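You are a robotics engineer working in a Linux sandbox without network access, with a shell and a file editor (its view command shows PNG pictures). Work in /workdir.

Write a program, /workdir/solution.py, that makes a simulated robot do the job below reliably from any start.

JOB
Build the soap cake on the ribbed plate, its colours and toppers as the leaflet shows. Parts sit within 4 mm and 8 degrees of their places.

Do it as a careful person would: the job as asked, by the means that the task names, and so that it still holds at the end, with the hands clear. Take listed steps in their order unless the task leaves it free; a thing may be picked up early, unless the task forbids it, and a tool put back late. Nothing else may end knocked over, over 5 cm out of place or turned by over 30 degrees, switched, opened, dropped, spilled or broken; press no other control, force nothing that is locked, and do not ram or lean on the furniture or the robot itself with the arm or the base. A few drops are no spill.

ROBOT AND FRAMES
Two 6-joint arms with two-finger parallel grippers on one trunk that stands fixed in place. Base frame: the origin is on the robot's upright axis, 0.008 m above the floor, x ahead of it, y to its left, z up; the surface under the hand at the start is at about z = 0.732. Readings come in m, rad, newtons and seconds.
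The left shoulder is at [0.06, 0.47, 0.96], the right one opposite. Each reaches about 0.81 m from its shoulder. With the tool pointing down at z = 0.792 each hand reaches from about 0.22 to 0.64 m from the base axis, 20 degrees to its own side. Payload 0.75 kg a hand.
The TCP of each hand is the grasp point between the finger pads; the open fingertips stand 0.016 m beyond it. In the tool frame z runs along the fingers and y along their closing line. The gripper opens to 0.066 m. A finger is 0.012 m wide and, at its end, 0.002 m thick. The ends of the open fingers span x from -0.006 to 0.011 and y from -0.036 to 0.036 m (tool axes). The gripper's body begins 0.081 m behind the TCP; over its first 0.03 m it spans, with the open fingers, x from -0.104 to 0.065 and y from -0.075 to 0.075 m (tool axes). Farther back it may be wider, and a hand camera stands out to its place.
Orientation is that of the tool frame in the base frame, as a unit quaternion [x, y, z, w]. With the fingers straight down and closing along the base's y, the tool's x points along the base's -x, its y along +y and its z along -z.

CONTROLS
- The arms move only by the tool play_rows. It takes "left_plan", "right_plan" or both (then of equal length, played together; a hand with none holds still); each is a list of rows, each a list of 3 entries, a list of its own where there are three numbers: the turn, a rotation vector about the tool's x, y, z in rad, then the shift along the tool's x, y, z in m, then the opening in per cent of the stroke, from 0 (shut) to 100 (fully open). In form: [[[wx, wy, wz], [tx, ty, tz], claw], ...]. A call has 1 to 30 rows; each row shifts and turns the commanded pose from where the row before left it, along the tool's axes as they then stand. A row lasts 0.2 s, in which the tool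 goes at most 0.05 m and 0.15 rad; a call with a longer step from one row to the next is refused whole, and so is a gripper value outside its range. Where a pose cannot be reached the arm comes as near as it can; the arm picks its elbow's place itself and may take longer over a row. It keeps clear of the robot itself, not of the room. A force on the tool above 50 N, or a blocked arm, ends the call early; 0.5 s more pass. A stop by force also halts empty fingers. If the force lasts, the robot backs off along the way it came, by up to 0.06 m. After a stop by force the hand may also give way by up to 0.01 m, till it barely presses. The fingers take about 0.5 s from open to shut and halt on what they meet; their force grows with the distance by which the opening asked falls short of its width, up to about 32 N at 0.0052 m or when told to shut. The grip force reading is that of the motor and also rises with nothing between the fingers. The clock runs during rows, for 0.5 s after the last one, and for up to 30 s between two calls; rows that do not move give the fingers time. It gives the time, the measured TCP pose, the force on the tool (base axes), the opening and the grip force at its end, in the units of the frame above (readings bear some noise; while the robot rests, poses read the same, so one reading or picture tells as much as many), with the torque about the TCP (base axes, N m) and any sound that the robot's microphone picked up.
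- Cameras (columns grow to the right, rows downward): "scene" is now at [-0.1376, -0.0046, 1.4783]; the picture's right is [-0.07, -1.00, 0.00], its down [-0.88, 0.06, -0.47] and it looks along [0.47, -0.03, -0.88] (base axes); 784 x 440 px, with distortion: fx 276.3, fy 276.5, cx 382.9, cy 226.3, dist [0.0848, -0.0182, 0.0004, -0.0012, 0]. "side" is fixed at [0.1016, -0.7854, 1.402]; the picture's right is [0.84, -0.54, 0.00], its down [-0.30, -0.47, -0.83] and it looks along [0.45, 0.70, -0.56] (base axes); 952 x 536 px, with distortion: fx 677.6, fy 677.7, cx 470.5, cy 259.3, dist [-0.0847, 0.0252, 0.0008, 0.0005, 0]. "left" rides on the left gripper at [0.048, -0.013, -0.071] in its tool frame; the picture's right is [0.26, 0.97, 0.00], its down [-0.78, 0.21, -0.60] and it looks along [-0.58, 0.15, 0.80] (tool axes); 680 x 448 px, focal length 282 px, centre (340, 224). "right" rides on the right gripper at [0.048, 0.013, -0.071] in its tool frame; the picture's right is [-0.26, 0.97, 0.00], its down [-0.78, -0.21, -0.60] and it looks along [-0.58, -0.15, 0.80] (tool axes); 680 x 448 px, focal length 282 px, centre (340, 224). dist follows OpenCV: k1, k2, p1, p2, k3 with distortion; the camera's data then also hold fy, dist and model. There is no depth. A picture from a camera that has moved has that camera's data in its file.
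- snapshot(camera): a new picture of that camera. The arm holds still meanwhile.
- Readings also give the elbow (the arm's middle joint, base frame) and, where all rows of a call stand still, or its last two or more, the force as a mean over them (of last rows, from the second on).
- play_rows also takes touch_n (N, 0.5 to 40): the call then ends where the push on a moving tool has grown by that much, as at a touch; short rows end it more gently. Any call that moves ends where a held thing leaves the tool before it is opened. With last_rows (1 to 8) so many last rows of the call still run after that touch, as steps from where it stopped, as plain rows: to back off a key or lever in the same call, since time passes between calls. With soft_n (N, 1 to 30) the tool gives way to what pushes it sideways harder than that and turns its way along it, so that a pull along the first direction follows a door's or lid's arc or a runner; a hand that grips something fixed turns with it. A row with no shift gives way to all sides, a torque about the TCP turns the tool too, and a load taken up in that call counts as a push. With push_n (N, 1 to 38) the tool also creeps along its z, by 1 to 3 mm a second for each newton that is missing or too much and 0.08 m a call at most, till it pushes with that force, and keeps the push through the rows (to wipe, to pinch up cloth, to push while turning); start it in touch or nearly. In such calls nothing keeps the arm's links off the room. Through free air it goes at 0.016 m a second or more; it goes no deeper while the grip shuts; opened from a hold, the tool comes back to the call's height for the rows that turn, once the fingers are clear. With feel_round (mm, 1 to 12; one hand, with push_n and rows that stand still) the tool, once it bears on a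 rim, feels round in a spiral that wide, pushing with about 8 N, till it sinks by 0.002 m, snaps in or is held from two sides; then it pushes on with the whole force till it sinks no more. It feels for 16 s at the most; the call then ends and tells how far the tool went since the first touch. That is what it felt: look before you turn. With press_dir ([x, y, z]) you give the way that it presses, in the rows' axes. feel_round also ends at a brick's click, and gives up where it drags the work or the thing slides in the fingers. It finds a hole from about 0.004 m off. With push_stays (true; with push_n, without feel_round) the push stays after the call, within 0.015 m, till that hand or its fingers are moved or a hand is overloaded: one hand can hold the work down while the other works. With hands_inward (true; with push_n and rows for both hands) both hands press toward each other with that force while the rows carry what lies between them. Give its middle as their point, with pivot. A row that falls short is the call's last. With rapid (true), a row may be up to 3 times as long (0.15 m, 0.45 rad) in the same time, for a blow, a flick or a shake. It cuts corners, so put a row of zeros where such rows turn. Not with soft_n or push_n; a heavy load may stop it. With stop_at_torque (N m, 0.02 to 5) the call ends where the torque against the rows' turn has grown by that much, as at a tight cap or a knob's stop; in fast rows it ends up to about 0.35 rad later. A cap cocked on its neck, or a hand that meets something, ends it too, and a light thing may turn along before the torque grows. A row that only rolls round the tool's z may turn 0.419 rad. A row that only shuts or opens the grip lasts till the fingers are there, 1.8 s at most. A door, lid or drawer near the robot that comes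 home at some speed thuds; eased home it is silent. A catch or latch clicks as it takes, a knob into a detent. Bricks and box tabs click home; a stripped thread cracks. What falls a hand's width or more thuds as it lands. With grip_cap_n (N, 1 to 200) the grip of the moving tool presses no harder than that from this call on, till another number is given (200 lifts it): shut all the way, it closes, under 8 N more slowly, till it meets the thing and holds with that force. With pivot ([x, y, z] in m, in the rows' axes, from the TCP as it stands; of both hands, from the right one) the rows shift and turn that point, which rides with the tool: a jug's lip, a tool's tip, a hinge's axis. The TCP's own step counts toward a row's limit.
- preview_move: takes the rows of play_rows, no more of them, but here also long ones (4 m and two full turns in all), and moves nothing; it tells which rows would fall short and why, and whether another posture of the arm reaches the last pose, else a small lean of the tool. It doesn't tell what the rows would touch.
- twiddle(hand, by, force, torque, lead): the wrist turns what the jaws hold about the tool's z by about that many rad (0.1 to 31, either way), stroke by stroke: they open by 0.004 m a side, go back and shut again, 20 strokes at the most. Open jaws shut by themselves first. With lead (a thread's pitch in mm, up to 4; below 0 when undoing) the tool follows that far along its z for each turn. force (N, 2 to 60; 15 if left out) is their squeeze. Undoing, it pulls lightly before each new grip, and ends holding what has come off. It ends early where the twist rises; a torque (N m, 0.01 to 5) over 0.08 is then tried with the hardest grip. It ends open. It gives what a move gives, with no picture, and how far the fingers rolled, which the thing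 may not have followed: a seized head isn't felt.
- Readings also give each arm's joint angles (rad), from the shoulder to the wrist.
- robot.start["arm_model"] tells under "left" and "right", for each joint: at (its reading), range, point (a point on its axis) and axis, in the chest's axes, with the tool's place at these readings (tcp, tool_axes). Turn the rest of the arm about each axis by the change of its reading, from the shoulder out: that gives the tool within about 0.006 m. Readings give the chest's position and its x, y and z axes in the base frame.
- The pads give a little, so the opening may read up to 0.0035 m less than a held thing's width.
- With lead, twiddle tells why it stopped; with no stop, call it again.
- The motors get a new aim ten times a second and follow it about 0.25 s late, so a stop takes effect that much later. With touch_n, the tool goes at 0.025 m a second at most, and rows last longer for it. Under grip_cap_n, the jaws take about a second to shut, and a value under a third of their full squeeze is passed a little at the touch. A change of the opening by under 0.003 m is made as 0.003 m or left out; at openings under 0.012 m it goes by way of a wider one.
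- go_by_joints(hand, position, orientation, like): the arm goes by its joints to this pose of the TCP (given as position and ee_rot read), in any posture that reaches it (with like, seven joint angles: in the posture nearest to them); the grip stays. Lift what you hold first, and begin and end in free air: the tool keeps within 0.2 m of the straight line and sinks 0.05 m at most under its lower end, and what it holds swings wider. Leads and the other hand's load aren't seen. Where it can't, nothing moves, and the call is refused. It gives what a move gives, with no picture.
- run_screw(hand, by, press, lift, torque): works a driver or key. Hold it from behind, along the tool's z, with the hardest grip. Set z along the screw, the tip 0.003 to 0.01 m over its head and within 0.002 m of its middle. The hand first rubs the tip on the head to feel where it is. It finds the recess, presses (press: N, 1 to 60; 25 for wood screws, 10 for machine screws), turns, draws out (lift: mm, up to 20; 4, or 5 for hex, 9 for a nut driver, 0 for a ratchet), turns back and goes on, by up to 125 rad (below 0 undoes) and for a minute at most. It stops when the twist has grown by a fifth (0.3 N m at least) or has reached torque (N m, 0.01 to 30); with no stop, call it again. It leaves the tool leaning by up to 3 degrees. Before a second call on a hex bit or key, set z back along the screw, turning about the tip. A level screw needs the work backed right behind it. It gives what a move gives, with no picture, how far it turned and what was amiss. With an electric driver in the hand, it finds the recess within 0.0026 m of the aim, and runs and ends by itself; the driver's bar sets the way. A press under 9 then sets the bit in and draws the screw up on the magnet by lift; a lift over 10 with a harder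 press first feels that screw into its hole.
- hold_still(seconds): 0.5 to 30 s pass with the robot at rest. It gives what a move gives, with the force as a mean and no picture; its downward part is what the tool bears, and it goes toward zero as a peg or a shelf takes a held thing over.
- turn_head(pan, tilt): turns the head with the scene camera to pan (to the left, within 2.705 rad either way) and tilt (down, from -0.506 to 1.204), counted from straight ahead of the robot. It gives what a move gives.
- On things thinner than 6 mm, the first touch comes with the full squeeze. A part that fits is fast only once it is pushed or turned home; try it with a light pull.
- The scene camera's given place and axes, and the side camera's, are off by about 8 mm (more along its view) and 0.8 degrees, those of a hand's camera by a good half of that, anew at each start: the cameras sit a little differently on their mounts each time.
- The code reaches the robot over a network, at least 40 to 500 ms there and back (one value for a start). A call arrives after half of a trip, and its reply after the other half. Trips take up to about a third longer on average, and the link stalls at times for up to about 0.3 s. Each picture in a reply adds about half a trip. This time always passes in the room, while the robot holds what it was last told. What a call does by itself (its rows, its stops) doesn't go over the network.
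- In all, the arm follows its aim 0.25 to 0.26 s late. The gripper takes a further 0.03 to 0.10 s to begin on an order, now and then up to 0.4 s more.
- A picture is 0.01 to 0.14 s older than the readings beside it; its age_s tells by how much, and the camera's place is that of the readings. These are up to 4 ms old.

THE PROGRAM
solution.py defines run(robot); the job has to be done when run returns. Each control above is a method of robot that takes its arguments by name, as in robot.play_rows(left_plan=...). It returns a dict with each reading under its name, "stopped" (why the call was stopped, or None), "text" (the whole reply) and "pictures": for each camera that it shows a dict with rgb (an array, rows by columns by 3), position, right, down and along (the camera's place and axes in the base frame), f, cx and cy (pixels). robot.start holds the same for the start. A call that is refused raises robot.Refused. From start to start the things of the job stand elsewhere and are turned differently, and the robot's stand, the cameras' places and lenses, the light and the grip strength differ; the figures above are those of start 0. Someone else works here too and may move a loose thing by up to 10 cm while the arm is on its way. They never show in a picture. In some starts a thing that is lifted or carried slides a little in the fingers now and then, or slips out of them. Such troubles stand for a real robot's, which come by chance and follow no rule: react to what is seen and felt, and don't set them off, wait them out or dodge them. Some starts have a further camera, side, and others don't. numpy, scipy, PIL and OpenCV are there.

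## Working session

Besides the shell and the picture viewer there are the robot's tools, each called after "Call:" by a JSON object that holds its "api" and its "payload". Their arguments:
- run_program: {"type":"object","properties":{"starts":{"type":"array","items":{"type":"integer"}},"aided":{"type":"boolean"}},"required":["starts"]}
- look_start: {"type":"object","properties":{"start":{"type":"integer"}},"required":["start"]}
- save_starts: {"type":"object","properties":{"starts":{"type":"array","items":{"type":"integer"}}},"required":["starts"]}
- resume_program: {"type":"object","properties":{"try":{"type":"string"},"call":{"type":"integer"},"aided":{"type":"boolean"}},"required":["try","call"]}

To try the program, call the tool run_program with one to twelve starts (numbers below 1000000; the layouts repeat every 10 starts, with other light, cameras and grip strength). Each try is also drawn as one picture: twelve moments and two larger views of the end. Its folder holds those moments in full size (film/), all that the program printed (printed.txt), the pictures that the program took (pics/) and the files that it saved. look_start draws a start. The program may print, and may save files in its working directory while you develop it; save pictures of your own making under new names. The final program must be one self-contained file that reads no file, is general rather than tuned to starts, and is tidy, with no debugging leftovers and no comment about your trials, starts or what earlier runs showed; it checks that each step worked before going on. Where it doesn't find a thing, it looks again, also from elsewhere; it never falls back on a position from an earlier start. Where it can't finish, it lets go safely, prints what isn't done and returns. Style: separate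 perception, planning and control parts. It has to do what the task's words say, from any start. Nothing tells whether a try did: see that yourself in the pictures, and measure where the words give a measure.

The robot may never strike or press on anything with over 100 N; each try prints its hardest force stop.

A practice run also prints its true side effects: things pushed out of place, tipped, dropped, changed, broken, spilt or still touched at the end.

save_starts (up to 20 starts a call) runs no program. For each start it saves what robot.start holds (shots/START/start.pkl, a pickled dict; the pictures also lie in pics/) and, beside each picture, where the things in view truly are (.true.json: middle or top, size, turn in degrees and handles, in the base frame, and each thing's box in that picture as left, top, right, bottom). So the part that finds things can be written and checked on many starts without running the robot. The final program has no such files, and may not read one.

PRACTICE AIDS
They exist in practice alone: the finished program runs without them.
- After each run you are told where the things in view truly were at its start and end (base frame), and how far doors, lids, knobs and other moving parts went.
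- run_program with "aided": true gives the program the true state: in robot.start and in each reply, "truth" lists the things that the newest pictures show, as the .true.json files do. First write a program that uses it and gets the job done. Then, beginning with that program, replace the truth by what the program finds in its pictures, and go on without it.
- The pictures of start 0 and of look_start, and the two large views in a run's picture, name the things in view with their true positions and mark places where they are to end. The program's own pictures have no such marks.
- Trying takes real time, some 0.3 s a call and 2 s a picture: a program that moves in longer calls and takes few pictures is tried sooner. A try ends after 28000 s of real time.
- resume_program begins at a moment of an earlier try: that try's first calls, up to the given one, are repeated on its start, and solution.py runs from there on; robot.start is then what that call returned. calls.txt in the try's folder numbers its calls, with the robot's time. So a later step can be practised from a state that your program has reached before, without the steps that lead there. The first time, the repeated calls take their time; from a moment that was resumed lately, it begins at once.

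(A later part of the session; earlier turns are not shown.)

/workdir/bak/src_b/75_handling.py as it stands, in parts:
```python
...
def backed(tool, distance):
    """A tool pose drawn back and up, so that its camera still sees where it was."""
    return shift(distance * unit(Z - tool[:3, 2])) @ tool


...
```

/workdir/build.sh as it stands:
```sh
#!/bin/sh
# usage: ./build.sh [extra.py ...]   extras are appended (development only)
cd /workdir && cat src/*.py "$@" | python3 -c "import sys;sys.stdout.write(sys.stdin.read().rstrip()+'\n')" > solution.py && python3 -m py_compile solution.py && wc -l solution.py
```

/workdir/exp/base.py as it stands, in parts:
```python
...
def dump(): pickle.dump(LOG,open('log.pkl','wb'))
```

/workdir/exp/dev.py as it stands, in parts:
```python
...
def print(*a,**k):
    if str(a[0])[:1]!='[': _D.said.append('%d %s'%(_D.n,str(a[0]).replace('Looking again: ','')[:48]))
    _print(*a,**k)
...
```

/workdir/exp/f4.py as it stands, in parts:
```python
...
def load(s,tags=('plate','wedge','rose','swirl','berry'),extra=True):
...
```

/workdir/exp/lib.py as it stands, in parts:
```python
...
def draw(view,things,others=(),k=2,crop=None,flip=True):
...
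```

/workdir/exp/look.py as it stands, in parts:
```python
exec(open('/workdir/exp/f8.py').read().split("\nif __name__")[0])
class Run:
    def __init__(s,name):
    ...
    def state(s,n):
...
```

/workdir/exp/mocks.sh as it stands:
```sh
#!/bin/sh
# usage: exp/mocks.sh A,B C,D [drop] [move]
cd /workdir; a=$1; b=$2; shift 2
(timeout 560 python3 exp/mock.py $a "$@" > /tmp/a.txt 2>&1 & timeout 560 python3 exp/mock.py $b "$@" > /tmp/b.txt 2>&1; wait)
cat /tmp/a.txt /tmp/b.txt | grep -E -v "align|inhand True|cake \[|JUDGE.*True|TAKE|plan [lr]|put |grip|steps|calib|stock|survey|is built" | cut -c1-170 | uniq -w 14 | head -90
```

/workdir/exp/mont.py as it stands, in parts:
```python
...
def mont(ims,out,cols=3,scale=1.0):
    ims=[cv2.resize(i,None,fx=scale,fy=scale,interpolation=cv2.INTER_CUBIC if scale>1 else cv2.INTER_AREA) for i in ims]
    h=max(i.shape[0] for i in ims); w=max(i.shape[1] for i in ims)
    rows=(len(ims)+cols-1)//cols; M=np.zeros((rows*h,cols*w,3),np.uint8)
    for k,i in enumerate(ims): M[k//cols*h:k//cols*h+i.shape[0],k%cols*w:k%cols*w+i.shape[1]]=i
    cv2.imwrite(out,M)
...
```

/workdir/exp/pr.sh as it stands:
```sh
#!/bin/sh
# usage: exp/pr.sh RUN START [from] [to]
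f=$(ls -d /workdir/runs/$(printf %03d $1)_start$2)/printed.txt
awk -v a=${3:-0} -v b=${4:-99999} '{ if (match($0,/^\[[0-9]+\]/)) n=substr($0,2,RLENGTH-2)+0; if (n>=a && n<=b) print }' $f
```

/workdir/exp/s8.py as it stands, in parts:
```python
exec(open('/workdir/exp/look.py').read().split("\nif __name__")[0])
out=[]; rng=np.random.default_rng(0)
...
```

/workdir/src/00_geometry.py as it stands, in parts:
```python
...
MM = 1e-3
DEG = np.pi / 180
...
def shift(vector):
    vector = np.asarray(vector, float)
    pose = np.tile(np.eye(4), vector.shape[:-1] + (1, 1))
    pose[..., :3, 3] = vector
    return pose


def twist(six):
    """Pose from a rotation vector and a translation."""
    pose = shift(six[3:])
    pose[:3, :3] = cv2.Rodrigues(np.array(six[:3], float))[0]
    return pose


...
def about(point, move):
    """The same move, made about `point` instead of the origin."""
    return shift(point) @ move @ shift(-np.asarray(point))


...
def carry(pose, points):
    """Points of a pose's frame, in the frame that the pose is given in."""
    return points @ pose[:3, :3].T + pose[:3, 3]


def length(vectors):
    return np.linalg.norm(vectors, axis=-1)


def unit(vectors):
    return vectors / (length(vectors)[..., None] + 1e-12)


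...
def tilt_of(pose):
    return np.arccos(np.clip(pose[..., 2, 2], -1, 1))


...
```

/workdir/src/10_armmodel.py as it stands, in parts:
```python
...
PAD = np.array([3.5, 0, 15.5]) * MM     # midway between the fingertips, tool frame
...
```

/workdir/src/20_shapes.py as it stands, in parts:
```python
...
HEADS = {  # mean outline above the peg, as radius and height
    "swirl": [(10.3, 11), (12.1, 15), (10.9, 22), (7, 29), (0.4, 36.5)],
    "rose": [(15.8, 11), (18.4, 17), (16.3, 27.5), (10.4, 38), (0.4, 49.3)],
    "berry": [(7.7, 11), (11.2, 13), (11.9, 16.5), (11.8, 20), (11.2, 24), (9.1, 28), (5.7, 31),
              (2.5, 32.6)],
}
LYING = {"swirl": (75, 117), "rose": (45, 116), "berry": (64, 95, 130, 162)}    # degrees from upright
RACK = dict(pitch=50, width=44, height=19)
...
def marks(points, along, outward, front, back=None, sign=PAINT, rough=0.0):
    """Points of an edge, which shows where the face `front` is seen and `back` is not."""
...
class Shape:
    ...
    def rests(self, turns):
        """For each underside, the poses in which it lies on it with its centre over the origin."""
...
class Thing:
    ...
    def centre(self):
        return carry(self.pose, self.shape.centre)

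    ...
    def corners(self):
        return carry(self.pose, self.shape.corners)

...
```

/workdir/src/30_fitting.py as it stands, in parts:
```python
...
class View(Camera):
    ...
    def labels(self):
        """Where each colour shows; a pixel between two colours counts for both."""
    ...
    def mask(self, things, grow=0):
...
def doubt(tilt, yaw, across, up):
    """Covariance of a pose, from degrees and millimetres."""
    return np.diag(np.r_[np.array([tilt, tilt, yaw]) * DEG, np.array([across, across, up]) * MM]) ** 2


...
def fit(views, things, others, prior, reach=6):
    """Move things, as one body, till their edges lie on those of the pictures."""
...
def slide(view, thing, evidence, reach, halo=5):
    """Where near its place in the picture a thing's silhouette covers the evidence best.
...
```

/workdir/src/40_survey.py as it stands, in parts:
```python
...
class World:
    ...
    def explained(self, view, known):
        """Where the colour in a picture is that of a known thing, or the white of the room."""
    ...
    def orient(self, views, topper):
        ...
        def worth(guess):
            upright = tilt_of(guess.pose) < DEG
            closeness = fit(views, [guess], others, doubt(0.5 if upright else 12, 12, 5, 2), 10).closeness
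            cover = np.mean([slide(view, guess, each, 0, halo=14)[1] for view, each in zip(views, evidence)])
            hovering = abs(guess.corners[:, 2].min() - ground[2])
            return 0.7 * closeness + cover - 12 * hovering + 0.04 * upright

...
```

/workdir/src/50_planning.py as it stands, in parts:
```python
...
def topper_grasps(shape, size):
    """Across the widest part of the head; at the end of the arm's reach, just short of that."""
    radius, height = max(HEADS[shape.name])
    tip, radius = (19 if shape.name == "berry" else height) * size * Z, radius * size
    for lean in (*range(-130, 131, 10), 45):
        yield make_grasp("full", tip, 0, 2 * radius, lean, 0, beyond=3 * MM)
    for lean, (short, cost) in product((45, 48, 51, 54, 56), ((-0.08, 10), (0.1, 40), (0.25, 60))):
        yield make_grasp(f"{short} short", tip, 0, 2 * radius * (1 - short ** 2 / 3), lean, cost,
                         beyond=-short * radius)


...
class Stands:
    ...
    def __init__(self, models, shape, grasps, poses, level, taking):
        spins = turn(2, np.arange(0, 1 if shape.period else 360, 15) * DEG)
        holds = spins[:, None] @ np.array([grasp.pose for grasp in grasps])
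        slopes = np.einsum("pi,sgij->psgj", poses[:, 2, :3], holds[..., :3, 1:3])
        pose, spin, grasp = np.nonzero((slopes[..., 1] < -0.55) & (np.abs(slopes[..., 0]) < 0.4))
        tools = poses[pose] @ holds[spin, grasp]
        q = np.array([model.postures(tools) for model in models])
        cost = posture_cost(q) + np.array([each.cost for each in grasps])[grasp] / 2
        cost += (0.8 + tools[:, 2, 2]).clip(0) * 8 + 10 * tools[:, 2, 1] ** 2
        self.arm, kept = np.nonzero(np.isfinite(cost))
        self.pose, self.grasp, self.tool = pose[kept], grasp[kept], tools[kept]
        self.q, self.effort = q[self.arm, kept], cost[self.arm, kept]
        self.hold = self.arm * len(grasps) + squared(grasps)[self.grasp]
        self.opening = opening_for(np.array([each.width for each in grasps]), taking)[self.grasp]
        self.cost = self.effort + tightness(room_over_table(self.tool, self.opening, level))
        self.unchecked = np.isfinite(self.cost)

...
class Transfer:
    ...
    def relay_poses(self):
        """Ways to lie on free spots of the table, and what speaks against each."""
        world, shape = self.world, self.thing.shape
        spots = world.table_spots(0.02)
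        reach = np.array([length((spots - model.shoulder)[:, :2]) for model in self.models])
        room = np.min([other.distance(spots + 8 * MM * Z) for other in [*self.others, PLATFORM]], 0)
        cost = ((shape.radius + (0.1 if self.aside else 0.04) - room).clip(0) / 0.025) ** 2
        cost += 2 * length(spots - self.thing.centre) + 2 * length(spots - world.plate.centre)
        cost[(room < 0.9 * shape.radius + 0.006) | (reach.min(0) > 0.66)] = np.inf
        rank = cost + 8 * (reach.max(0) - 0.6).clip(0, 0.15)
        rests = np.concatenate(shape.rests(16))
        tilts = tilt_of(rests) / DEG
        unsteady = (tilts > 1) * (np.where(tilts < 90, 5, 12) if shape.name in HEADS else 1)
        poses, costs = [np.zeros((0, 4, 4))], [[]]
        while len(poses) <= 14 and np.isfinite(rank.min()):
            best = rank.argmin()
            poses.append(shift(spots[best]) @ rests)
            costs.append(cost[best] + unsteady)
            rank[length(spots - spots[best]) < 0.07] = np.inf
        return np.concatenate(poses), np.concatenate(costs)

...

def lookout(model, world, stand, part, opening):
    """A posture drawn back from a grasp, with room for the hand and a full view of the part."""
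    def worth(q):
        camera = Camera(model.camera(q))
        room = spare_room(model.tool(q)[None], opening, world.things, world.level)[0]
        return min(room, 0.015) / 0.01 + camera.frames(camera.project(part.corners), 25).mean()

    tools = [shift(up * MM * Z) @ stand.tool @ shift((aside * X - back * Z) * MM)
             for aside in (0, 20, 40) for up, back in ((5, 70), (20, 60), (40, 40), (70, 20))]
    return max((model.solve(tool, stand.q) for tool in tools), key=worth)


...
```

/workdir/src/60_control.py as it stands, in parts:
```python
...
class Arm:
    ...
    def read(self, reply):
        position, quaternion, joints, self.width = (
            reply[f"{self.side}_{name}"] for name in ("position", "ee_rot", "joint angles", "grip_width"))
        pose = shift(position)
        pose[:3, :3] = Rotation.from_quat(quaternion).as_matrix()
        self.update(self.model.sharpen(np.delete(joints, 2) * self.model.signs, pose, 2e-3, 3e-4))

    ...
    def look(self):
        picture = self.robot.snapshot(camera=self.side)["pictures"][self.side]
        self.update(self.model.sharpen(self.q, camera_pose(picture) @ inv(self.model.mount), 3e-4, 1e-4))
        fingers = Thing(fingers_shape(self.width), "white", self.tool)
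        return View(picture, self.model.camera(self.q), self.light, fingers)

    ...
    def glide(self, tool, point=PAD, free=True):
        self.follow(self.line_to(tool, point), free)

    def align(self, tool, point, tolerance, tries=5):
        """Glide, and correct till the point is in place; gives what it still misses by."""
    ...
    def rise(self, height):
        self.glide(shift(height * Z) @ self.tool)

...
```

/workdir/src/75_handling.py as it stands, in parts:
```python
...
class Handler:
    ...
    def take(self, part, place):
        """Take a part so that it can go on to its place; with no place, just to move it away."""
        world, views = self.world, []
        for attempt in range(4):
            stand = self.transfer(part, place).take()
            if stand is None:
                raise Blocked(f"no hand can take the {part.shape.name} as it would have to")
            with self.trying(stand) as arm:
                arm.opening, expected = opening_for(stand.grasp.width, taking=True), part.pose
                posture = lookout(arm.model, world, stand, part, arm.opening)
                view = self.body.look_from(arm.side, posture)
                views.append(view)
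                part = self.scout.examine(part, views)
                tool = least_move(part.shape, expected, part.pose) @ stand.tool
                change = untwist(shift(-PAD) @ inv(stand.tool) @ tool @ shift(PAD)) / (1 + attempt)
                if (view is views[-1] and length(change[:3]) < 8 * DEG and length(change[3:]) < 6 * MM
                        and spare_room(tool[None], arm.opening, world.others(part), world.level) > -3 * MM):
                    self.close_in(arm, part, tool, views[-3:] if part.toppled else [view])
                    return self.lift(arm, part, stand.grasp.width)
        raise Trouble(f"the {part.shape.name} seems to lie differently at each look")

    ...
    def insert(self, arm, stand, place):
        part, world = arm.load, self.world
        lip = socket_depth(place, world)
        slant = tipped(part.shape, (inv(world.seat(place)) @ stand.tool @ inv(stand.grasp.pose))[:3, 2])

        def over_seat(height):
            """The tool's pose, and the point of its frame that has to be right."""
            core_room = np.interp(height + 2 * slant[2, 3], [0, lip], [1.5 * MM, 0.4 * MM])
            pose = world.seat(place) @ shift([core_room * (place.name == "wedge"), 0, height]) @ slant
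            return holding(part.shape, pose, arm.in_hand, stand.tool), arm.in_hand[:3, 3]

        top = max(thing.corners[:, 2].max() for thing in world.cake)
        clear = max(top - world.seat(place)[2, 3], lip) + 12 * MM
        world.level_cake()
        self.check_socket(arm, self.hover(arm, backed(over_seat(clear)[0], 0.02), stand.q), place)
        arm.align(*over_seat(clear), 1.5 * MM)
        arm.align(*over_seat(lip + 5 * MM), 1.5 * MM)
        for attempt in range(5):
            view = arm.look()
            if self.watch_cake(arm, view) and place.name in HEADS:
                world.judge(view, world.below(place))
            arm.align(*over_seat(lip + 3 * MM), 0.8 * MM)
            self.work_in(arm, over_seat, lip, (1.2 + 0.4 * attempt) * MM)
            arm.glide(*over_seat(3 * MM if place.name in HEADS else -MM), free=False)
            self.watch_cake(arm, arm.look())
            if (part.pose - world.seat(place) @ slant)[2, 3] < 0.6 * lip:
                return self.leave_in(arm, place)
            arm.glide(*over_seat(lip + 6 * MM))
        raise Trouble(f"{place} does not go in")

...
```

```bash
cd /workdir && python3 - <<'EOF'
import sys; sys.path.insert(0,'/workdir/exp'); from ed import *
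cut('20','LYING = {','RACK = ','''LYING = {  # the ways a topper can lie, in degrees from upright, and how unsteady each is
    "swirl": {76: 40, 118: 5}, "rose": {45: 6, 118: 12}, "berry": {64: 4, 94: 8, 130: 8, 162: 8},
}
''')
sub('50','''        rests = np.concatenate(shape.rests(16))
        tilts = tilt_of(rests) / DEG
        unsteady = (tilts > 1) * (np.where(tilts < 90, 5, 12) if shape.name in HEADS else 1)
''','''        rests = np.concatenate(shape.rests(16))
        tilts = (tilt_of(rests) / DEG).round()
        unsteady = np.array([tilt and LYING.get(shape.name, {}).get(tilt, 1) for tilt in tilts])
''','range(-130, 131, 10), 45','range(-170, 181, 10), 45',
'''        pose, spin, grasp = np.nonzero((slopes[..., 1] < -0.55) & (np.abs(slopes[..., 0]) < 0.4))
''','''        flattest = -0.3 if shape.name in HEADS and not taking else -0.55
        pose, spin, grasp = np.nonzero((slopes[..., 1] < flattest) & (np.abs(slopes[..., 0]) < 0.4))
''','''def lookout(''','''def steepened(tool, point):
    """A tool pose turned about a point of its frame, if need be, till its camera looks down on that."""
    excess = max(130 * DEG - tilt_of(tool), 0)
    return about(carry(tool, point), twist(np.r_[unit(np.cross(Z, tool[:3, 2])) * excess, 0, 0, 0])) @ tool


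def lookout(''')
sub('75','''        top = max(thing''','''        def overlooking(height):
            tool, point = over_seat(height)
            return steepened(tool, point), point

        top = max(thing''','backed(over_seat(clear)[0], 0.02)','backed(overlooking(clear)[0], 0.02)',
'arm.align(*over_seat(clear), 1.5 * MM)','arm.align(*overlooking(clear), 1.5 * MM)',
'arm.align(*over_seat(lip + 5 * MM), 1.5 * MM)','arm.align(*overlooking(lip + 5 * MM), 1.5 * MM)',
'''            arm.glide(*over_seat(lip + 6 * MM))
''','''            arm.rise(lip)
            arm.align(*overlooking(lip + 5 * MM), 1.5 * MM)
''')
EOF
sed -n '/def insert/,/def work_in/p' src/75_handling.py
```

```text
    def insert(self, arm, stand, place):
        part, world = arm.load, self.world
        lip = socket_depth(place, world)
        slant = tipped(part.shape, (inv(world.seat(place)) @ stand.tool @ inv(stand.grasp.pose))[:3, 2])

        def over_seat(height):
            """The tool's pose, and the point of its frame that has to be right."""
            core_room = np.interp(height + 2 * slant[2, 3], [0, lip], [1.5 * MM, 0.4 * MM])
            pose = world.seat(place) @ shift([core_room * (place.name == "wedge"), 0, height]) @ slant
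            return holding(part.shape, pose, arm.in_hand, stand.tool), arm.in_hand[:3, 3]

        def overlooking(height):
            tool, point = over_seat(height)
            return steepened(tool, point), point

        top = max(thing.corners[:, 2].max() for thing in world.cake)
        clear = max(top - world.seat(place)[2, 3], lip) + 12 * MM
        world.level_cake()
        self.check_socket(arm, self.hover(arm, backed(overlooking(clear)[0], 0.02), stand.q), place)
        arm.align(*overlooking(clear), 1.5 * MM)
        arm.align(*overlooking(lip + 5 * MM), 1.5 * MM)
        for attempt in range(5):
            view = arm.look()
            if self.watch_cake(arm, view) and place.name in HEADS:
                world.judge(view, world.below(place))
            arm.align(*over_seat(lip + 3 * MM), 0.8 * MM)
            self.work_in(arm, over_seat, lip, (1.2 + 0.4 * attempt) * MM)
            arm.glide(*over_seat(3 * MM if place.name in HEADS else -MM), free=False)
            self.watch_cake(arm, arm.look())
            if (part.pose - world.seat(place) @ slant)[2, 3] < 0.6 * lip:
                return self.leave_in(arm, place)
            arm.rise(lip)
            arm.align(*overlooking(lip + 5 * MM), 1.5 * MM)
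        raise Trouble(f"{place} does not go in")

    def work_in(self, arm, over_seat, lip, radius):
```

```bash
cd /workdir && python3 - <<'EOF'
import sys; sys.path.insert(0,'/workdir/exp'); from ed import *
sub('75','''        arm.align(*overlooking(lip + 5 * MM), 1.5 * MM)
        for attempt in range(5):
''','''        for attempt in range(5):
            arm.align(*overlooking(lip + 5 * MM), 1.5 * MM)
''','''            arm.rise(lip)
            arm.align(*overlooking(lip + 5 * MM), 1.5 * MM)
''','''            arm.glide(*over_seat(lip + 3 * MM))
''')
EOF
./build.sh exp/dev.py exp/x3.py; exp/pr.sh 16 8 | grep -B4 -A3 "^Looking again: the left" | cut -c1-260 | grep -v STOP; exp/pr.sh 16 8 825 900 | grep -v align | cut -c1-130; python3 exp/look.py 16:8 c 830-890
```

```text
2769 solution.py
[235]   grip 47.9
[237]     inhand True [ 0.1 -0.1 -0.1 -0.1 -0.1  0.2] sup 0.88 82
[237]   put True left famfull skew0 lean10 cost0.2 q[-0.82  1.    0.84  0.18  1.32 -1.76]
Looking again: the left arm was stopped: stopped in row 22 (left hand): the held thing left the tool; the commanded pose is now the measured one.
[245] survey [0.51  0.047 0.744] {'rose': 1, 'wedge': 5, 'core': 1, 'berry': 4, 'swirl': 4, 'rack of 4': 1, 'rack of 5': 1}
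[245] TAKE the purple wedge in slot 3 ('purple', 'wedge') [0.451 0.18  0.764] tilt 0
[245]   plan left famfull skew0 lean10 cost0.7 q[-0.6   0.63  1.61 -0.12  0.75  0.56]
--
[545]   put False left famfull skew0 lean80 cost13.6 q[-0.64  0.48  1.99  0.04  0.59 -0.32]
[547]     inhand True [ 0.2  1.1  1.4 -0.  -0.3 -0.8] sup 0.92 46
[548]     align [-1.3  1.  -1.4] 1
Looking again: the left arm was stopped: stopped in row 4 (left hand): the held thing left the tool; the commanded pose is now the measured one.
[555] survey [0.508 0.049 0.744] {'rose': 1, 'swirl': 4, 'rack of 4': 1, 'berry': 4, 'rack of 5': 1}
[555] TAKE None ('white', 'swirl') [0.382 0.187 0.761] tilt 0
[555]   plan left famfull skew0 lean30 cost11.8 q[-0.48  0.63  1.79 -0.7   0.87  2.07]
[827]     inhand True [-0.1  0.   0.1  0.2  0.1  0.1] sup 1.00 21
[827]     cake [ 0.  -0.1 -0.1  0.4  0.2 -0.1] sup 0.89 70 part [ 0.1  0.3  0.  -0.1  1.   4. ]
[830]   JUDGE swirl 0 True [ 1.8  0.8 -0.   0.4  0.9  1.1] sup 0.78 32
[830] TAKE the white swirl in slot 4 ('white', 'swirl') [ 0.494 -0.078  0.756] tilt 79
[830]   plan right famfull skew0 lean45 cost2.9 q[ 0.93  0.88  1.33 -0.86  0.75 -1.64]
[836]   plan right famfull skew0 lean30 cost1.3 q[ 0.65  0.81  1.41  0.5   0.58 -1.08]
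Looking again: the swirl lies otherwise than it seemed.
[847] survey [0.511 0.049 0.744] {'rose': 1, 'swirl': 2, 'rack of 4': 1, 'berry': 4, 'rack of 5': 1}
[847] TAKE the white swirl in slot 4 ('white', 'swirl') [ 0.493 -0.075  0.755] tilt 125
[847]   plan right famfull skew0 lean120 cost16.1 q[ 0.88  1.12  0.73 -0.42  1.32 -0.3 ]
[850]   plan right famfull skew0 lean30 cost1.3 q[ 0.65  0.81  1.41  0.51  0.59 -1.1 ]
[853]   plan right famfull skew0 lean-130 cost33.0 q[ 0.89  1.08  0.8  -0.48  1.31  2.48]
[856]   plan right famfull skew0 lean30 cost1.4 q[ 0.67  0.79  1.45  0.46  0.51 -0.94]
Looking again: the swirl lies otherwise than it seemed.
[866] survey [0.511 0.049 0.744] {'rose': 1, 'swirl': 2, 'rack of 4': 1, 'berry': 4, 'rack of 5': 1}
[866] TAKE the white swirl in slot 4 ('white', 'swirl') [ 0.492 -0.078  0.756] tilt 75
[866]   plan right famfull skew0 lean40 cost2.1 q[0.57 0.9  1.3  0.72 0.81 1.59]
[869]   plan right famfull skew0 lean30 cost1.4 q[ 0.63  0.83  1.36  0.53  0.66 -1.21]
Looking again: the swirl lies otherwise than it seemed.
[878] survey [0.511 0.049 0.744] {'rose': 1, 'swirl': 2, 'rack of 4': 1, 'berry': 4, 'rack of 5': 1}
[878] TAKE the white swirl in slot 4 ('white', 'swirl') [ 0.493 -0.076  0.755] tilt 129
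[878]   plan right famfull skew0 lean120 cost18.3 q[ 0.88  1.19  0.59 -0.42  1.44 -0.38]
[881]   plan right famfull skew0 lean30 cost1.4 q[ 0.64  0.83  1.38  0.53  0.64 -1.18]
Looking again: the swirl lies otherwise than it seemed.
[891] survey [0.511 0.049 0.744] {'rose': 1, 'swirl': 2, 'rack of 4': 1, 'berry': 4, 'rack of 5': 1}
[891] TAKE the white swirl in slot 4 ('white', 'swirl') [ 0.492 -0.077  0.756] tilt 63
[891]   plan right famfull skew0 lean40 cost2.7 q[ 0.81  0.82  1.39 -0.34  0.57 -2.83]
[894]   plan right famfull skew0 lean30 cost1.3 q[ 0.65  0.82  1.4   0.51  0.6  -1.11]
```

View /workdir/view/a.png

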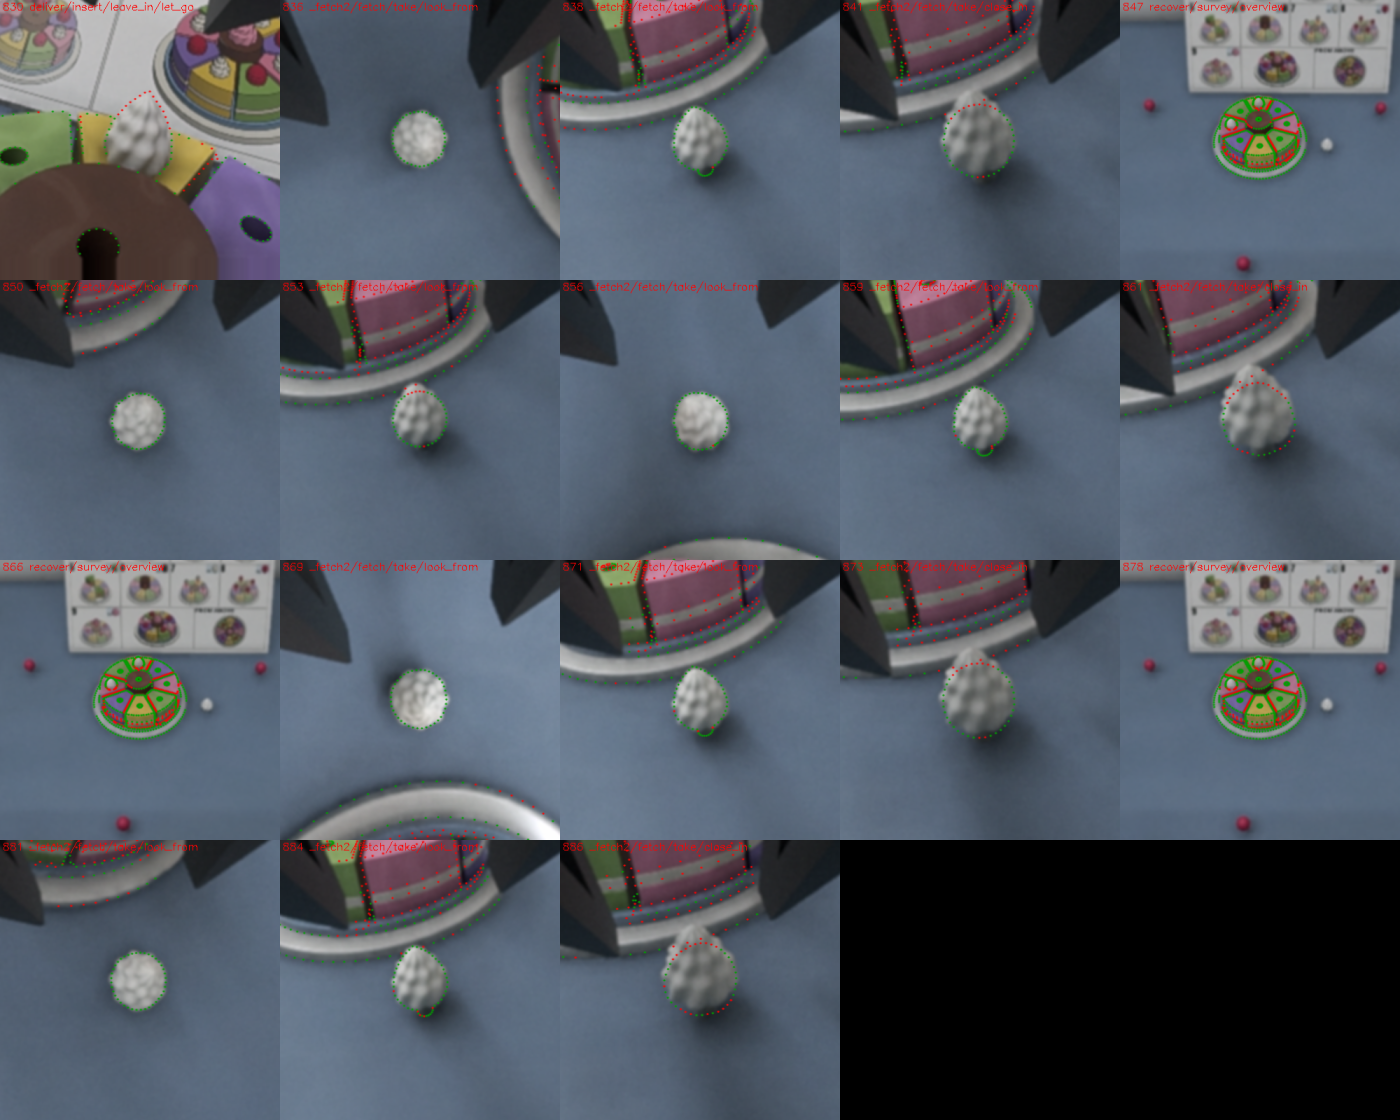

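```bash
cd /workdir && cat > exp/s9.py <<'EOF'
exec(open('/workdir/exp/look.py').read().split("\nif __name__")[0])
out=[]
for name in sys.argv[2:]:
    R=Run(name); ns=list(R.marks)
    for i,n in enumerate(ns):
        wh=lambda k:R.marks[ns[k]]['where']
        if not(wh(i).endswith('close_in') and not wh(i-1).endswith('close_in')): continue
        v,w=R.state(n); v0,_=R.state(ns[i-1]); w.table=np.array([[x,y,w.level] for x in(.15,.9) for y in(-.74,.74)])
        tip=carry(v.fingers[0].pose,PAD); p=min(w.loose,key=lambda t:length(t.centre-tip))
        if p.shape.name not in('swirl','berry'): continue
        T=[t for t in R.log[n][2].get('truth') or [] if p.shape.name in t['name'] and length(p.centre-t['centre'])<.03]
        if not T: continue
        others,ground=w.others(p),np.r_[p.centre[:2],w.level]
        for views in([v0],[v0,v]):
            ev=[np.float32(x.labels[p.colour]&~w.explained(x,others))-x.labels['table'] for x in views]; neutral=[np.float32(x.labels[p.colour]&w.explained(x,others)|x.mask(x.fingers)) for x in views]; rows=[]
            for pose in np.vstack(p.shape.rests(16)):
                g=replace(p,pose=shift(ground)@pose); up=tilt_of(g.pose)<DEG
                f=fit(views,[g],others,doubt(.5 if up else 12,12,5,2),10)
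                cov=np.mean([slide(x,g,e,0,halo=14)[1] for x,e in zip(views,ev)]); ne=np.mean([e[x.mask([g])].mean() for x,e in zip(views,neutral)])
                rows.append((f.closeness,cov,ne,abs(g.corners[:,2].min()-w.level),up,tilt_of(g.pose)/DEG))
            out.append((name,n,p.shape.name,len(views),T[0]['tilt'],np.array(rows,float)))
pickle.dump(out,open(sys.argv[1],'wb'))
EOF
timeout 570 python3 exp/s9.py /tmp/oa 16:8 16:3 16:5 & timeout 570 python3 exp/s9.py /tmp/ob 16:0 15:3 15:9 15:18; wait
cat > /tmp/o.py <<'EOF'
import numpy as np,pickle
D=pickle.load(open('/tmp/oa','rb'))+pickle.load(open('/tmp/ob','rb')); print(len(D),sum(d[4]>20 for d in D))
for a,b,c in((0,.04,12),(.5,.04,12),(.8,.04,12),(1,.04,12),(.8,.08,12),(.8,.04,20),(0,.1,12),(.8,.12,12)):
    bad=[];M=[]
    for name,n,k,nv,t,r in D:
        w=.7*r[:,0]+r[:,1]+a*r[:,2]-c*r[:,3]+b*r[:,4]; ok=abs(r[:,5]-t)<20; m=w[ok].max(initial=-1)-w[~ok].max(); M.append((m,t>20))
        if m<0: bad.append('%s:%d%s%d t%d>%d'%(name[1:],n,k[0],nv,t,r[w.argmax(),5]))
    M=np.array(M); print(a,b,c,np.percentile(M[M[:,1]==0,0],[0,5,25]).round(2),np.percentile(M[M[:,1]==1,0],[0,5,25]).round(2),len(bad),' '.join(bad)[:330])
EOF
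python3 /tmp/o.py
```

```text
280 196
0 0.04 12 [-0.24 -0.06  0.03] [-0.04 -0.    0.08] 21 6:8:841s2 t0>129 6:8:861s1 t0>76 6:8:861s2 t0>76 6:8:873s2 t0>120 6:8:886s1 t0>122 6:8:886s2 t0>127 6:3:659s1 t76>127 6:3:685s1 t0>109 6:3:685s2 t0>108 6:3:835b1 t63>142 6:5:554s1 t0>139 6:5:777b1 t93>116 6:5:777b2 t93>114 6:5:810b1 t64>156 6:0:1215s1 t76>122 6:0:1719b1 t93>140 5:9:623b1 t93>132 5:18:236s1 t0>128 5:18:236s2 t0>1
0.5 0.04 12 [-0.22 -0.03  0.03] [-0.04 -0.    0.08] 20 6:8:841s2 t0>129 6:8:861s1 t0>76 6:8:861s2 t0>76 6:8:886s1 t0>122 6:8:886s2 t0>127 6:3:659s1 t76>127 6:3:685s1 t0>109 6:3:685s2 t0>108 6:3:835b1 t63>142 6:5:554s1 t0>139 6:5:777b1 t93>116 6:5:777b2 t93>114 6:5:810b1 t64>156 6:0:1215s1 t76>122 6:0:1719b1 t93>140 5:9:623b1 t93>132 5:18:236s1 t0>128 5:18:236s2 t0>139 5:18:602b1 t93
0.8 0.04 12 [-0.21 -0.02  0.04] [-0.04 -0.    0.08] 18 6:8:841s2 t0>129 6:8:861s1 t0>76 6:8:886s1 t0>122 6:8:886s2 t0>127 6:3:659s1 t76>127 6:3:685s1 t0>109 6:3:685s2 t0>108 6:3:835b1 t63>142 6:5:554s1 t0>139 6:5:777b1 t93>116 6:5:777b2 t93>114 6:5:810b1 t64>156 6:0:1215s1 t76>122 6:0:1719b1 t93>140 5:9:623b1 t93>132 5:18:236s1 t0>128 5:18:602b1 t93>128 5:18:602b2 t93>122
1 0.04 12 [-0.2  -0.01  0.04] [-0.04 -0.    0.08] 17 6:8:841s2 t0>129 6:8:861s1 t0>76 6:8:886s1 t0>122 6:8:886s2 t0>127 6:3:659s1 t76>127 6:3:685s1 t0>109 6:3:685s2 t0>108 6:3:835b1 t63>142 6:5:554s1 t0>139 6:5:777b1 t93>116 6:5:777b2 t93>114 6:5:810b1 t64>156 6:0:1215s1 t76>122 6:0:1719b1 t93>140 5:9:623b1 t93>132 5:18:602b1 t93>128 5:18:602b2 t93>122
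0.8 0.08 12 [-0.17  0.02  0.08] [-0.04 -0.    0.08] 15 6:8:861s1 t0>76 6:3:659s1 t76>127 6:3:685s1 t0>109 6:3:685s2 t0>108 6:3:835b1 t63>142 6:5:554s1 t0>139 6:5:777b1 t93>116 6:5:777b2 t93>114 6:5:810b1 t64>156 6:0:1215s1 t76>122 6:0:1719b1 t93>140 5:9:623b1 t93>132 5:18:496s1 t119>0 5:18:602b1 t93>128 5:18:602b2 t93>122
0.8 0.04 20 [-0.2  -0.01  0.04] [-0.04 -0.    0.08] 19 6:8:841s2 t0>129 6:8:861s1 t0>76 6:8:886s1 t0>131 6:8:886s2 t0>127 6:3:659s1 t76>127 6:3:685s1 t0>109 6:3:685s2 t0>121 6:3:835b1 t63>142 6:5:554s1 t0>139 6:5:777b1 t93>116 6:5:777b2 t93>114 6:5:810b1 t64>156 6:0:1215s1 t76>122 6:0:1719b1 t93>140 6:0:1814b1 t93>140 5:9:623b1 t93>132 5:9:623b2 t93>128 5:18:602b1 t93>128 5:18:602b2
0 0.1 12 [-0.18  0.    0.09] [-0.04 -0.    0.08] 15 6:8:861s1 t0>76 6:3:659s1 t76>127 6:3:685s1 t0>109 6:3:685s2 t0>108 6:3:835b1 t63>142 6:5:554s1 t0>139 6:5:777b1 t93>116 6:5:777b2 t93>114 6:5:810b1 t64>156 6:0:1215s1 t76>122 6:0:1719b1 t93>140 5:9:623b1 t93>132 5:18:496s1 t119>0 5:18:602b1 t93>128 5:18:602b2 t93>122
0.8 0.12 12 [-0.13  0.06  0.12] [-0.04 -0.01  0.08] 17 6:8:861s1 t0>76 6:8:1107b1 t63>0 6:3:659s1 t76>127 6:3:685s1 t0>109 6:3:685s2 t0>108 6:3:835b1 t63>142 6:5:554s1 t0>139 6:5:777b1 t93>116 6:5:777b2 t93>114 6:5:810b1 t64>156 6:0:1215s1 t76>122 6:0:1719b1 t93>140 5:9:623b1 t93>132 5:18:430s1 t119>0 5:18:496s1 t119>0 5:18:602b1 t93>128 5:18:602b2 t93>122
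```

```bash
cd /workdir && cat >> /tmp/o.py <<'EOF'
np.set_printoptions(precision=3,suppress=True,linewidth=200)
for name,n,k,nv,t,r in D:
    w=.7*r[:,0]+r[:,1]+.8*r[:,2]-12*r[:,3]
    if t<20 and w[0]-w[1:].max()<0: print(name,n,k,nv,r[0,:4],r[1+w[1:].argmax()][[0,1,2,3,5]])
EOF
python3 /tmp/o.py | tail -n +10; cat > /tmp/v.py <<'EOF'
exec(open('/workdir/exp/look.py').read().split("\nif __name__")[0])
ims=[]
for name,n in(('16:3',685),('16:8',861),('16:5',554),('15:18',236)):
    R=Run(name); ns=list(R.marks); i=ns.index(n)
    for k in ns[i-1:i+1]:
        v,w=R.state(k); tip=carry(R.marks[n]['tool'],PAD); p=min(w.loose,key=lambda t:length(t.centre-tip)); p.pose=shift(np.r_[p.centre[:2],w.level]); p.seen_from=.15
        f=fit([v],[p],w.things,doubt(.5,12,5,2),10); ims.append(draw(v,[p],w.things,k=4,crop=80,flip=True)); print(k,f.support,(p.pose[2,3]-w.level)*1e3)
mont(ims,'view/a.png',4,1)
EOF
python3 /tmp/v.py
```

```text
16:8 500 swirl 1 [0.919 0.958 0.    0.   ] [  0.911   0.98    0.      0.001 136.999]
16:8 500 swirl 2 [0.929 0.958 0.    0.001] [  0.895   0.973   0.      0.    144.65 ]
16:8 841 swirl 2 [0.745 0.823 0.065 0.   ] [  0.73    0.924   0.024   0.001 129.343]
16:8 861 swirl 1 [0.452 0.906 0.044 0.002] [ 0.807  0.948  0.     0.002 76.102]
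16:8 861 swirl 2 [0.783 0.825 0.047 0.   ] [ 0.784  0.92   0.015  0.003 76.425]
16:8 873 swirl 2 [0.78  0.812 0.06  0.001] [  0.725   0.922   0.016   0.002 120.596]
16:8 886 swirl 1 [0.774 0.817 0.024 0.001] [  0.728   0.937   0.      0.002 122.329]
16:8 886 swirl 2 [0.747 0.769 0.075 0.001] [  0.733   0.898   0.026   0.002 127.814]
16:8 899 swirl 1 [0.821 0.852 0.024 0.001] [ 0.724  0.954  0.     0.002 78.143]
16:3 420 swirl 1 [0.88  0.921 0.    0.   ] [  0.866   0.958   0.      0.    132.037]
16:3 420 swirl 2 [0.895 0.916 0.    0.001] [  0.854   0.944   0.      0.    141.387]
16:3 685 swirl 1 [0.882 0.346 0.    0.001] [  0.75    0.639   0.      0.002 109.045]
16:3 685 swirl 2 [0.841 0.167 0.    0.001] [  0.678   0.498   0.      0.003 108.516]
16:3 807 berry 2 [0.841 0.927 0.    0.001] [ 0.826  0.936  0.     0.    11.457]
16:5 554 swirl 1 [0.787 0.076 0.    0.   ] [  0.686   0.271   0.      0.001 139.81 ]
16:0 974 swirl 1 [0.916 0.89  0.    0.   ] [  0.894   0.931   0.      0.    133.18 ]
16:0 974 swirl 2 [0.918 0.894 0.    0.001] [  0.881   0.926   0.      0.001 141.376]
16:0 999 swirl 1 [0.9   0.897 0.    0.   ] [  0.894   0.921   0.      0.    132.585]
16:0 999 swirl 2 [0.914 0.886 0.    0.001] [  0.868   0.922   0.      0.001 141.487]
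15:3 75 swirl 1 [0.878 0.927 0.    0.   ] [  0.869   0.954   0.      0.    132.454]
15:3 133 swirl 1 [0.902 0.925 0.    0.   ] [  0.865   0.965   0.      0.001 135.697]
15:9 595 berry 2 [0.773 0.751 0.032 0.002] [0.777 0.748 0.031 0.002 1.36 ]
15:18 71 swirl 1 [0.911 0.953 0.    0.   ] [  0.887   0.983   0.      0.001 136.958]
15:18 71 swirl 2 [0.922 0.943 0.    0.002] [  0.882   0.963   0.      0.    143.359]
15:18 236 swirl 1 [0.779 0.816 0.07  0.   ] [  0.754   0.938   0.019   0.002 128.25 ]
15:18 236 swirl 2 [0.745 0.771 0.11  0.001] [  0.695   0.898   0.051   0.001 139.748]
15:18 575 berry 2 [0.767 0.794 0.    0.001] [ 0.865  0.8    0.     0.005 47.093]
683 1.0 0.7765075854097025
685 0.875 0.7878453399783325
859 0.673469387755102 -1.3543804417714966
861 0.94 0.11691662611246212
552 0.9056603773584906 0.4915921043522342
554 0.6981132075471698 0.8089213019533137
234 0.9591836734693877 0.43458771403226404
236 0.9183673469387755 0.47996767157987286
```

View /workdir/view/a.png

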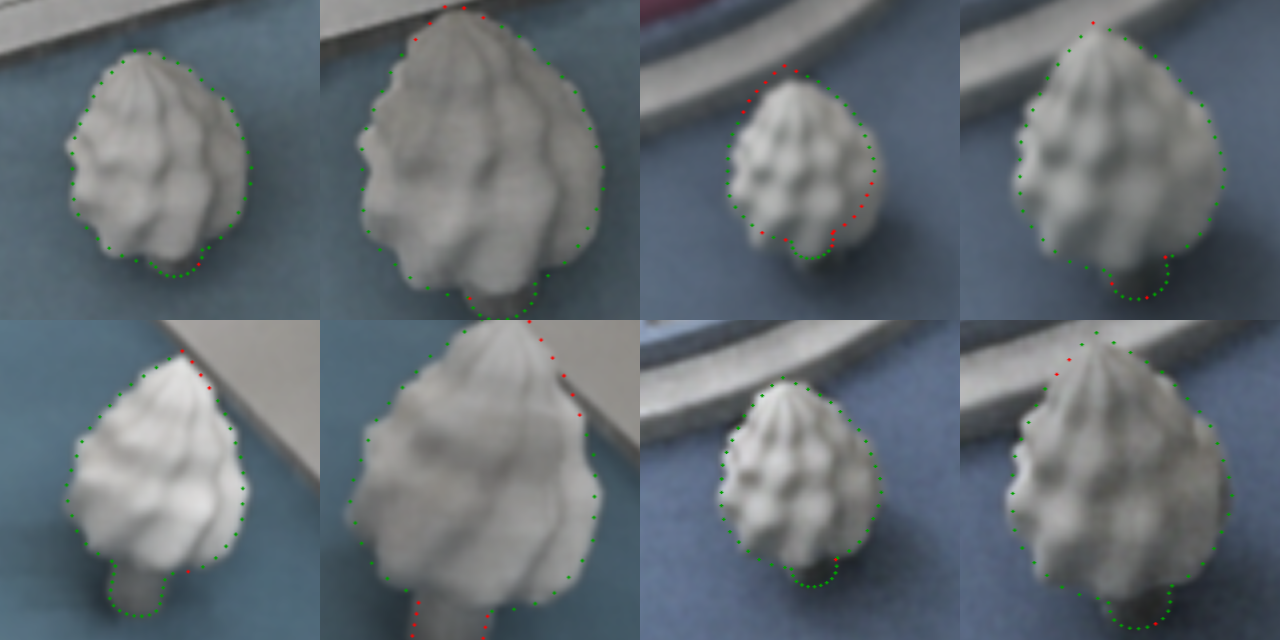

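```bash
cd /workdir && cat > /tmp/o.py <<'EOF'
import numpy as np,pickle
D=[d for d in pickle.load(open('/tmp/oa','rb'))+pickle.load(open('/tmp/ob','rb')) if d[1] not in(685,554)]
np.set_printoptions(precision=2,suppress=True,linewidth=200)
for e,a in((.7,0),(.7,1),(1.5,0),(1.5,1),(3,1)):
  for kind in('swirl','berry'):
    print(e,a,kind,end=' ')
    for NV in(1,2):
        U=[];L=[]
        for name,n,k,nv,t,r in D:
            if k==kind and nv==NV:
                w=e*r[:,0]+r[:,1]+a*r[:,2]-12*r[:,3]; (U if t<20 else L).append(w[r[:,5]<20].max()-w[r[:,5]>20].max())
        print(' up',np.sort(U)[:5],'lying',-np.sort(-np.array(L))[:5],end=';')
    print()
EOF
python3 /tmp/o.py
```

```text
0.7 0 swirl  up [-0.28 -0.09 -0.08 -0.03 -0.02] lying [-0.08 -0.11 -0.16 -0.18 -0.22]; up [-0.1  -0.09 -0.08 -0.06 -0.05] lying [-0.13 -0.14 -0.15 -0.16 -0.19];
0.7 0 berry  up [0.01 0.02 0.02 0.02 0.02] lying [-0.11 -0.14 -0.16 -0.17 -0.17]; up [-0.03  0.    0.    0.02  0.03] lying [-0.14 -0.16 -0.18 -0.18 -0.2 ];
0.7 1 swirl  up [-0.24 -0.05 -0.04 -0.03 -0.02] lying [-0.08 -0.11 -0.16 -0.18 -0.22]; up [-0.05 -0.04 -0.03 -0.03 -0.01] lying [-0.13 -0.14 -0.15 -0.16 -0.19];
0.7 1 berry  up [0.01 0.02 0.02 0.02 0.02] lying [-0.11 -0.14 -0.16 -0.17 -0.17]; up [-0.03  0.    0.    0.02  0.03] lying [-0.14 -0.16 -0.18 -0.18 -0.2 ];
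1.5 0 swirl  up [-0.57 -0.07 -0.04 -0.02 -0.01] lying [-0.12 -0.17 -0.26 -0.28 -0.37]; up [-0.09 -0.07 -0.06 -0.05 -0.01] lying [-0.17 -0.2  -0.23 -0.24 -0.28];
1.5 0 berry  up [-0.02 -0.    0.02  0.02  0.03] lying [-0.19 -0.25 -0.29 -0.29 -0.31]; up [-0.12 -0.04 -0.03 -0.01 -0.  ] lying [-0.22 -0.26 -0.29 -0.32 -0.34];
1.5 1 swirl  up [-0.52 -0.02 -0.02 -0.01 -0.01] lying [-0.12 -0.17 -0.26 -0.28 -0.37]; up [-0.04 -0.03 -0.03  0.01  0.02] lying [-0.17 -0.2  -0.23 -0.24 -0.28];
1.5 1 berry  up [-0.02 -0.    0.02  0.02  0.03] lying [-0.19 -0.25 -0.29 -0.29 -0.31]; up [-0.12 -0.04 -0.03 -0.01 -0.  ] lying [-0.22 -0.26 -0.29 -0.32 -0.34];
3 1 swirl  up [-1.06 -0.   -0.    0.    0.01] lying [-0.19 -0.27 -0.46 -0.47 -0.61]; up [-0.03 -0.02 -0.01  0.07  0.08] lying [-0.28 -0.32 -0.37 -0.4  -0.44];
3 1 berry  up [-0.08 -0.03  0.    0.03  0.03] lying [-0.3  -0.46 -0.5  -0.51 -0.56]; up [-0.28 -0.13 -0.12 -0.05 -0.04] lying [-0.36 -0.45 -0.51 -0.58 -0.62];
```

```bash
cd /workdir && python3 - <<'EOF'
import sys; sys.path.insert(0,'/workdir/exp'); from ed import *
sub('40','0.7 * closeness + cover - 12 * hovering + 0.04 * upright','1.5 * closeness + cover - 12 * hovering + 0.13 * upright')
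sub('75','views[-3:] if part.toppled else [view]','views[-3:] if part.shape.name in HEADS else [view]')
EOF
./build.sh exp/dev.py exp/x3.py && XP=/workdir/exp/x3.py exp/mocks.sh 8,1 0,6; grep -h "put True" /tmp/a.txt /tmp/b.txt | grep -E "lean(6|7|8)0"
```

```text
2769 solution.py
   !! hand hits -3.4 148
[297] SETDOWN w0>None
[406] SETDOWN s59>None
[432] SETDOWN s59>None
[456] SETDOWN s59>None
[491] SETDOWN s76>None
[521] SETDOWN s76>None
[557] SETDOWN s76>None
[712] SETDOWN b86>None
[735] SETDOWN b86>None
Looking again: the berry is not where it was seen.
[746]   JUDGE berry 3 False [ 0.  -0.  -0.  -1.4 -1.9  1.5] sup 0.08 37
[751]   JUDGE berry 1 False [0. 0. 0. 0. 0. 0.] sup 0.00 38
[943] cpu 183
== start 8 seated 18 calls 944 snaps 259 188
[362] SETDOWN s59>None
[391] SETDOWN s76>None
[643] SETDOWN r100>None
[679] SETDOWN r44>None
[726] cpu 122
== start 1 seated 18 calls 727 snaps 207 128
Looking again: the pink wedge in slot 2 does not go in.
[290] SETDOWN w0>None
   ** fell ('purple', 'wedge') [0.525 0.076 0.751] 0.0
[392]   JUDGE wedge 3 False [ 1.2 -0.3  0.3  0.4  0.9  0.1] sup 0.24 50
[397]   JUDGE wedge 3 False [-0.8  1.8 -0.7  2.   3.7 -1.9] sup 0.33 64
[399]   JUDGE wedge 3 False [ 0.7  2.4 -1.3  1.8  4.  -2.1] sup 0.43 74
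[401]   JUDGE wedge 3 False [ 1.7  0.3  0.2 -0.4  3.5 -0.4] sup 0.27 79
[424] SETDOWN w0>None
   !! hand hits -3.9 477
[621] SETDOWN s59>None
[644] SETDOWN s59>None
[666] SETDOWN s59>None
[694] SETDOWN s59>None
[723] SETDOWN s76>None
[755] SETDOWN s76>None
[788] SETDOWN s76>None
[821] SETDOWN s76>None
[980] SETDOWN b86>None
[1006] SETDOWN b86>None
[1066] SETDOWN b64>None
[1186] SETDOWN r100>None
[1221] SETDOWN r44>None
[1282] cpu 229
== start 0 seated 18 calls 1283 snaps 326 234
[155] SETDOWN w0>None
[260] SETDOWN w0>None
[340] SETDOWN w0>None
[394] SETDOWN c0>None
[551] SETDOWN b0>None
[574] SETDOWN b0>None
[712] SETDOWN r44>None
[757] cpu 126
== start 6 seated 18 calls 758 snaps 223 128
[798]   put True left famfull skew0 lean70 cost4.7 q[-1.18  1.16  0.87  1.27  1.24 -1.97]
[891]   put True left famfull skew0 lean70 cost5.9 q[-0.39  1.01  1.21 -1.56  1.    2.18]
[1110]   put True right famfull skew0 lean70 cost4.2 q[ 1.14  1.1   1.1  -1.44  1.15  2.06]
```

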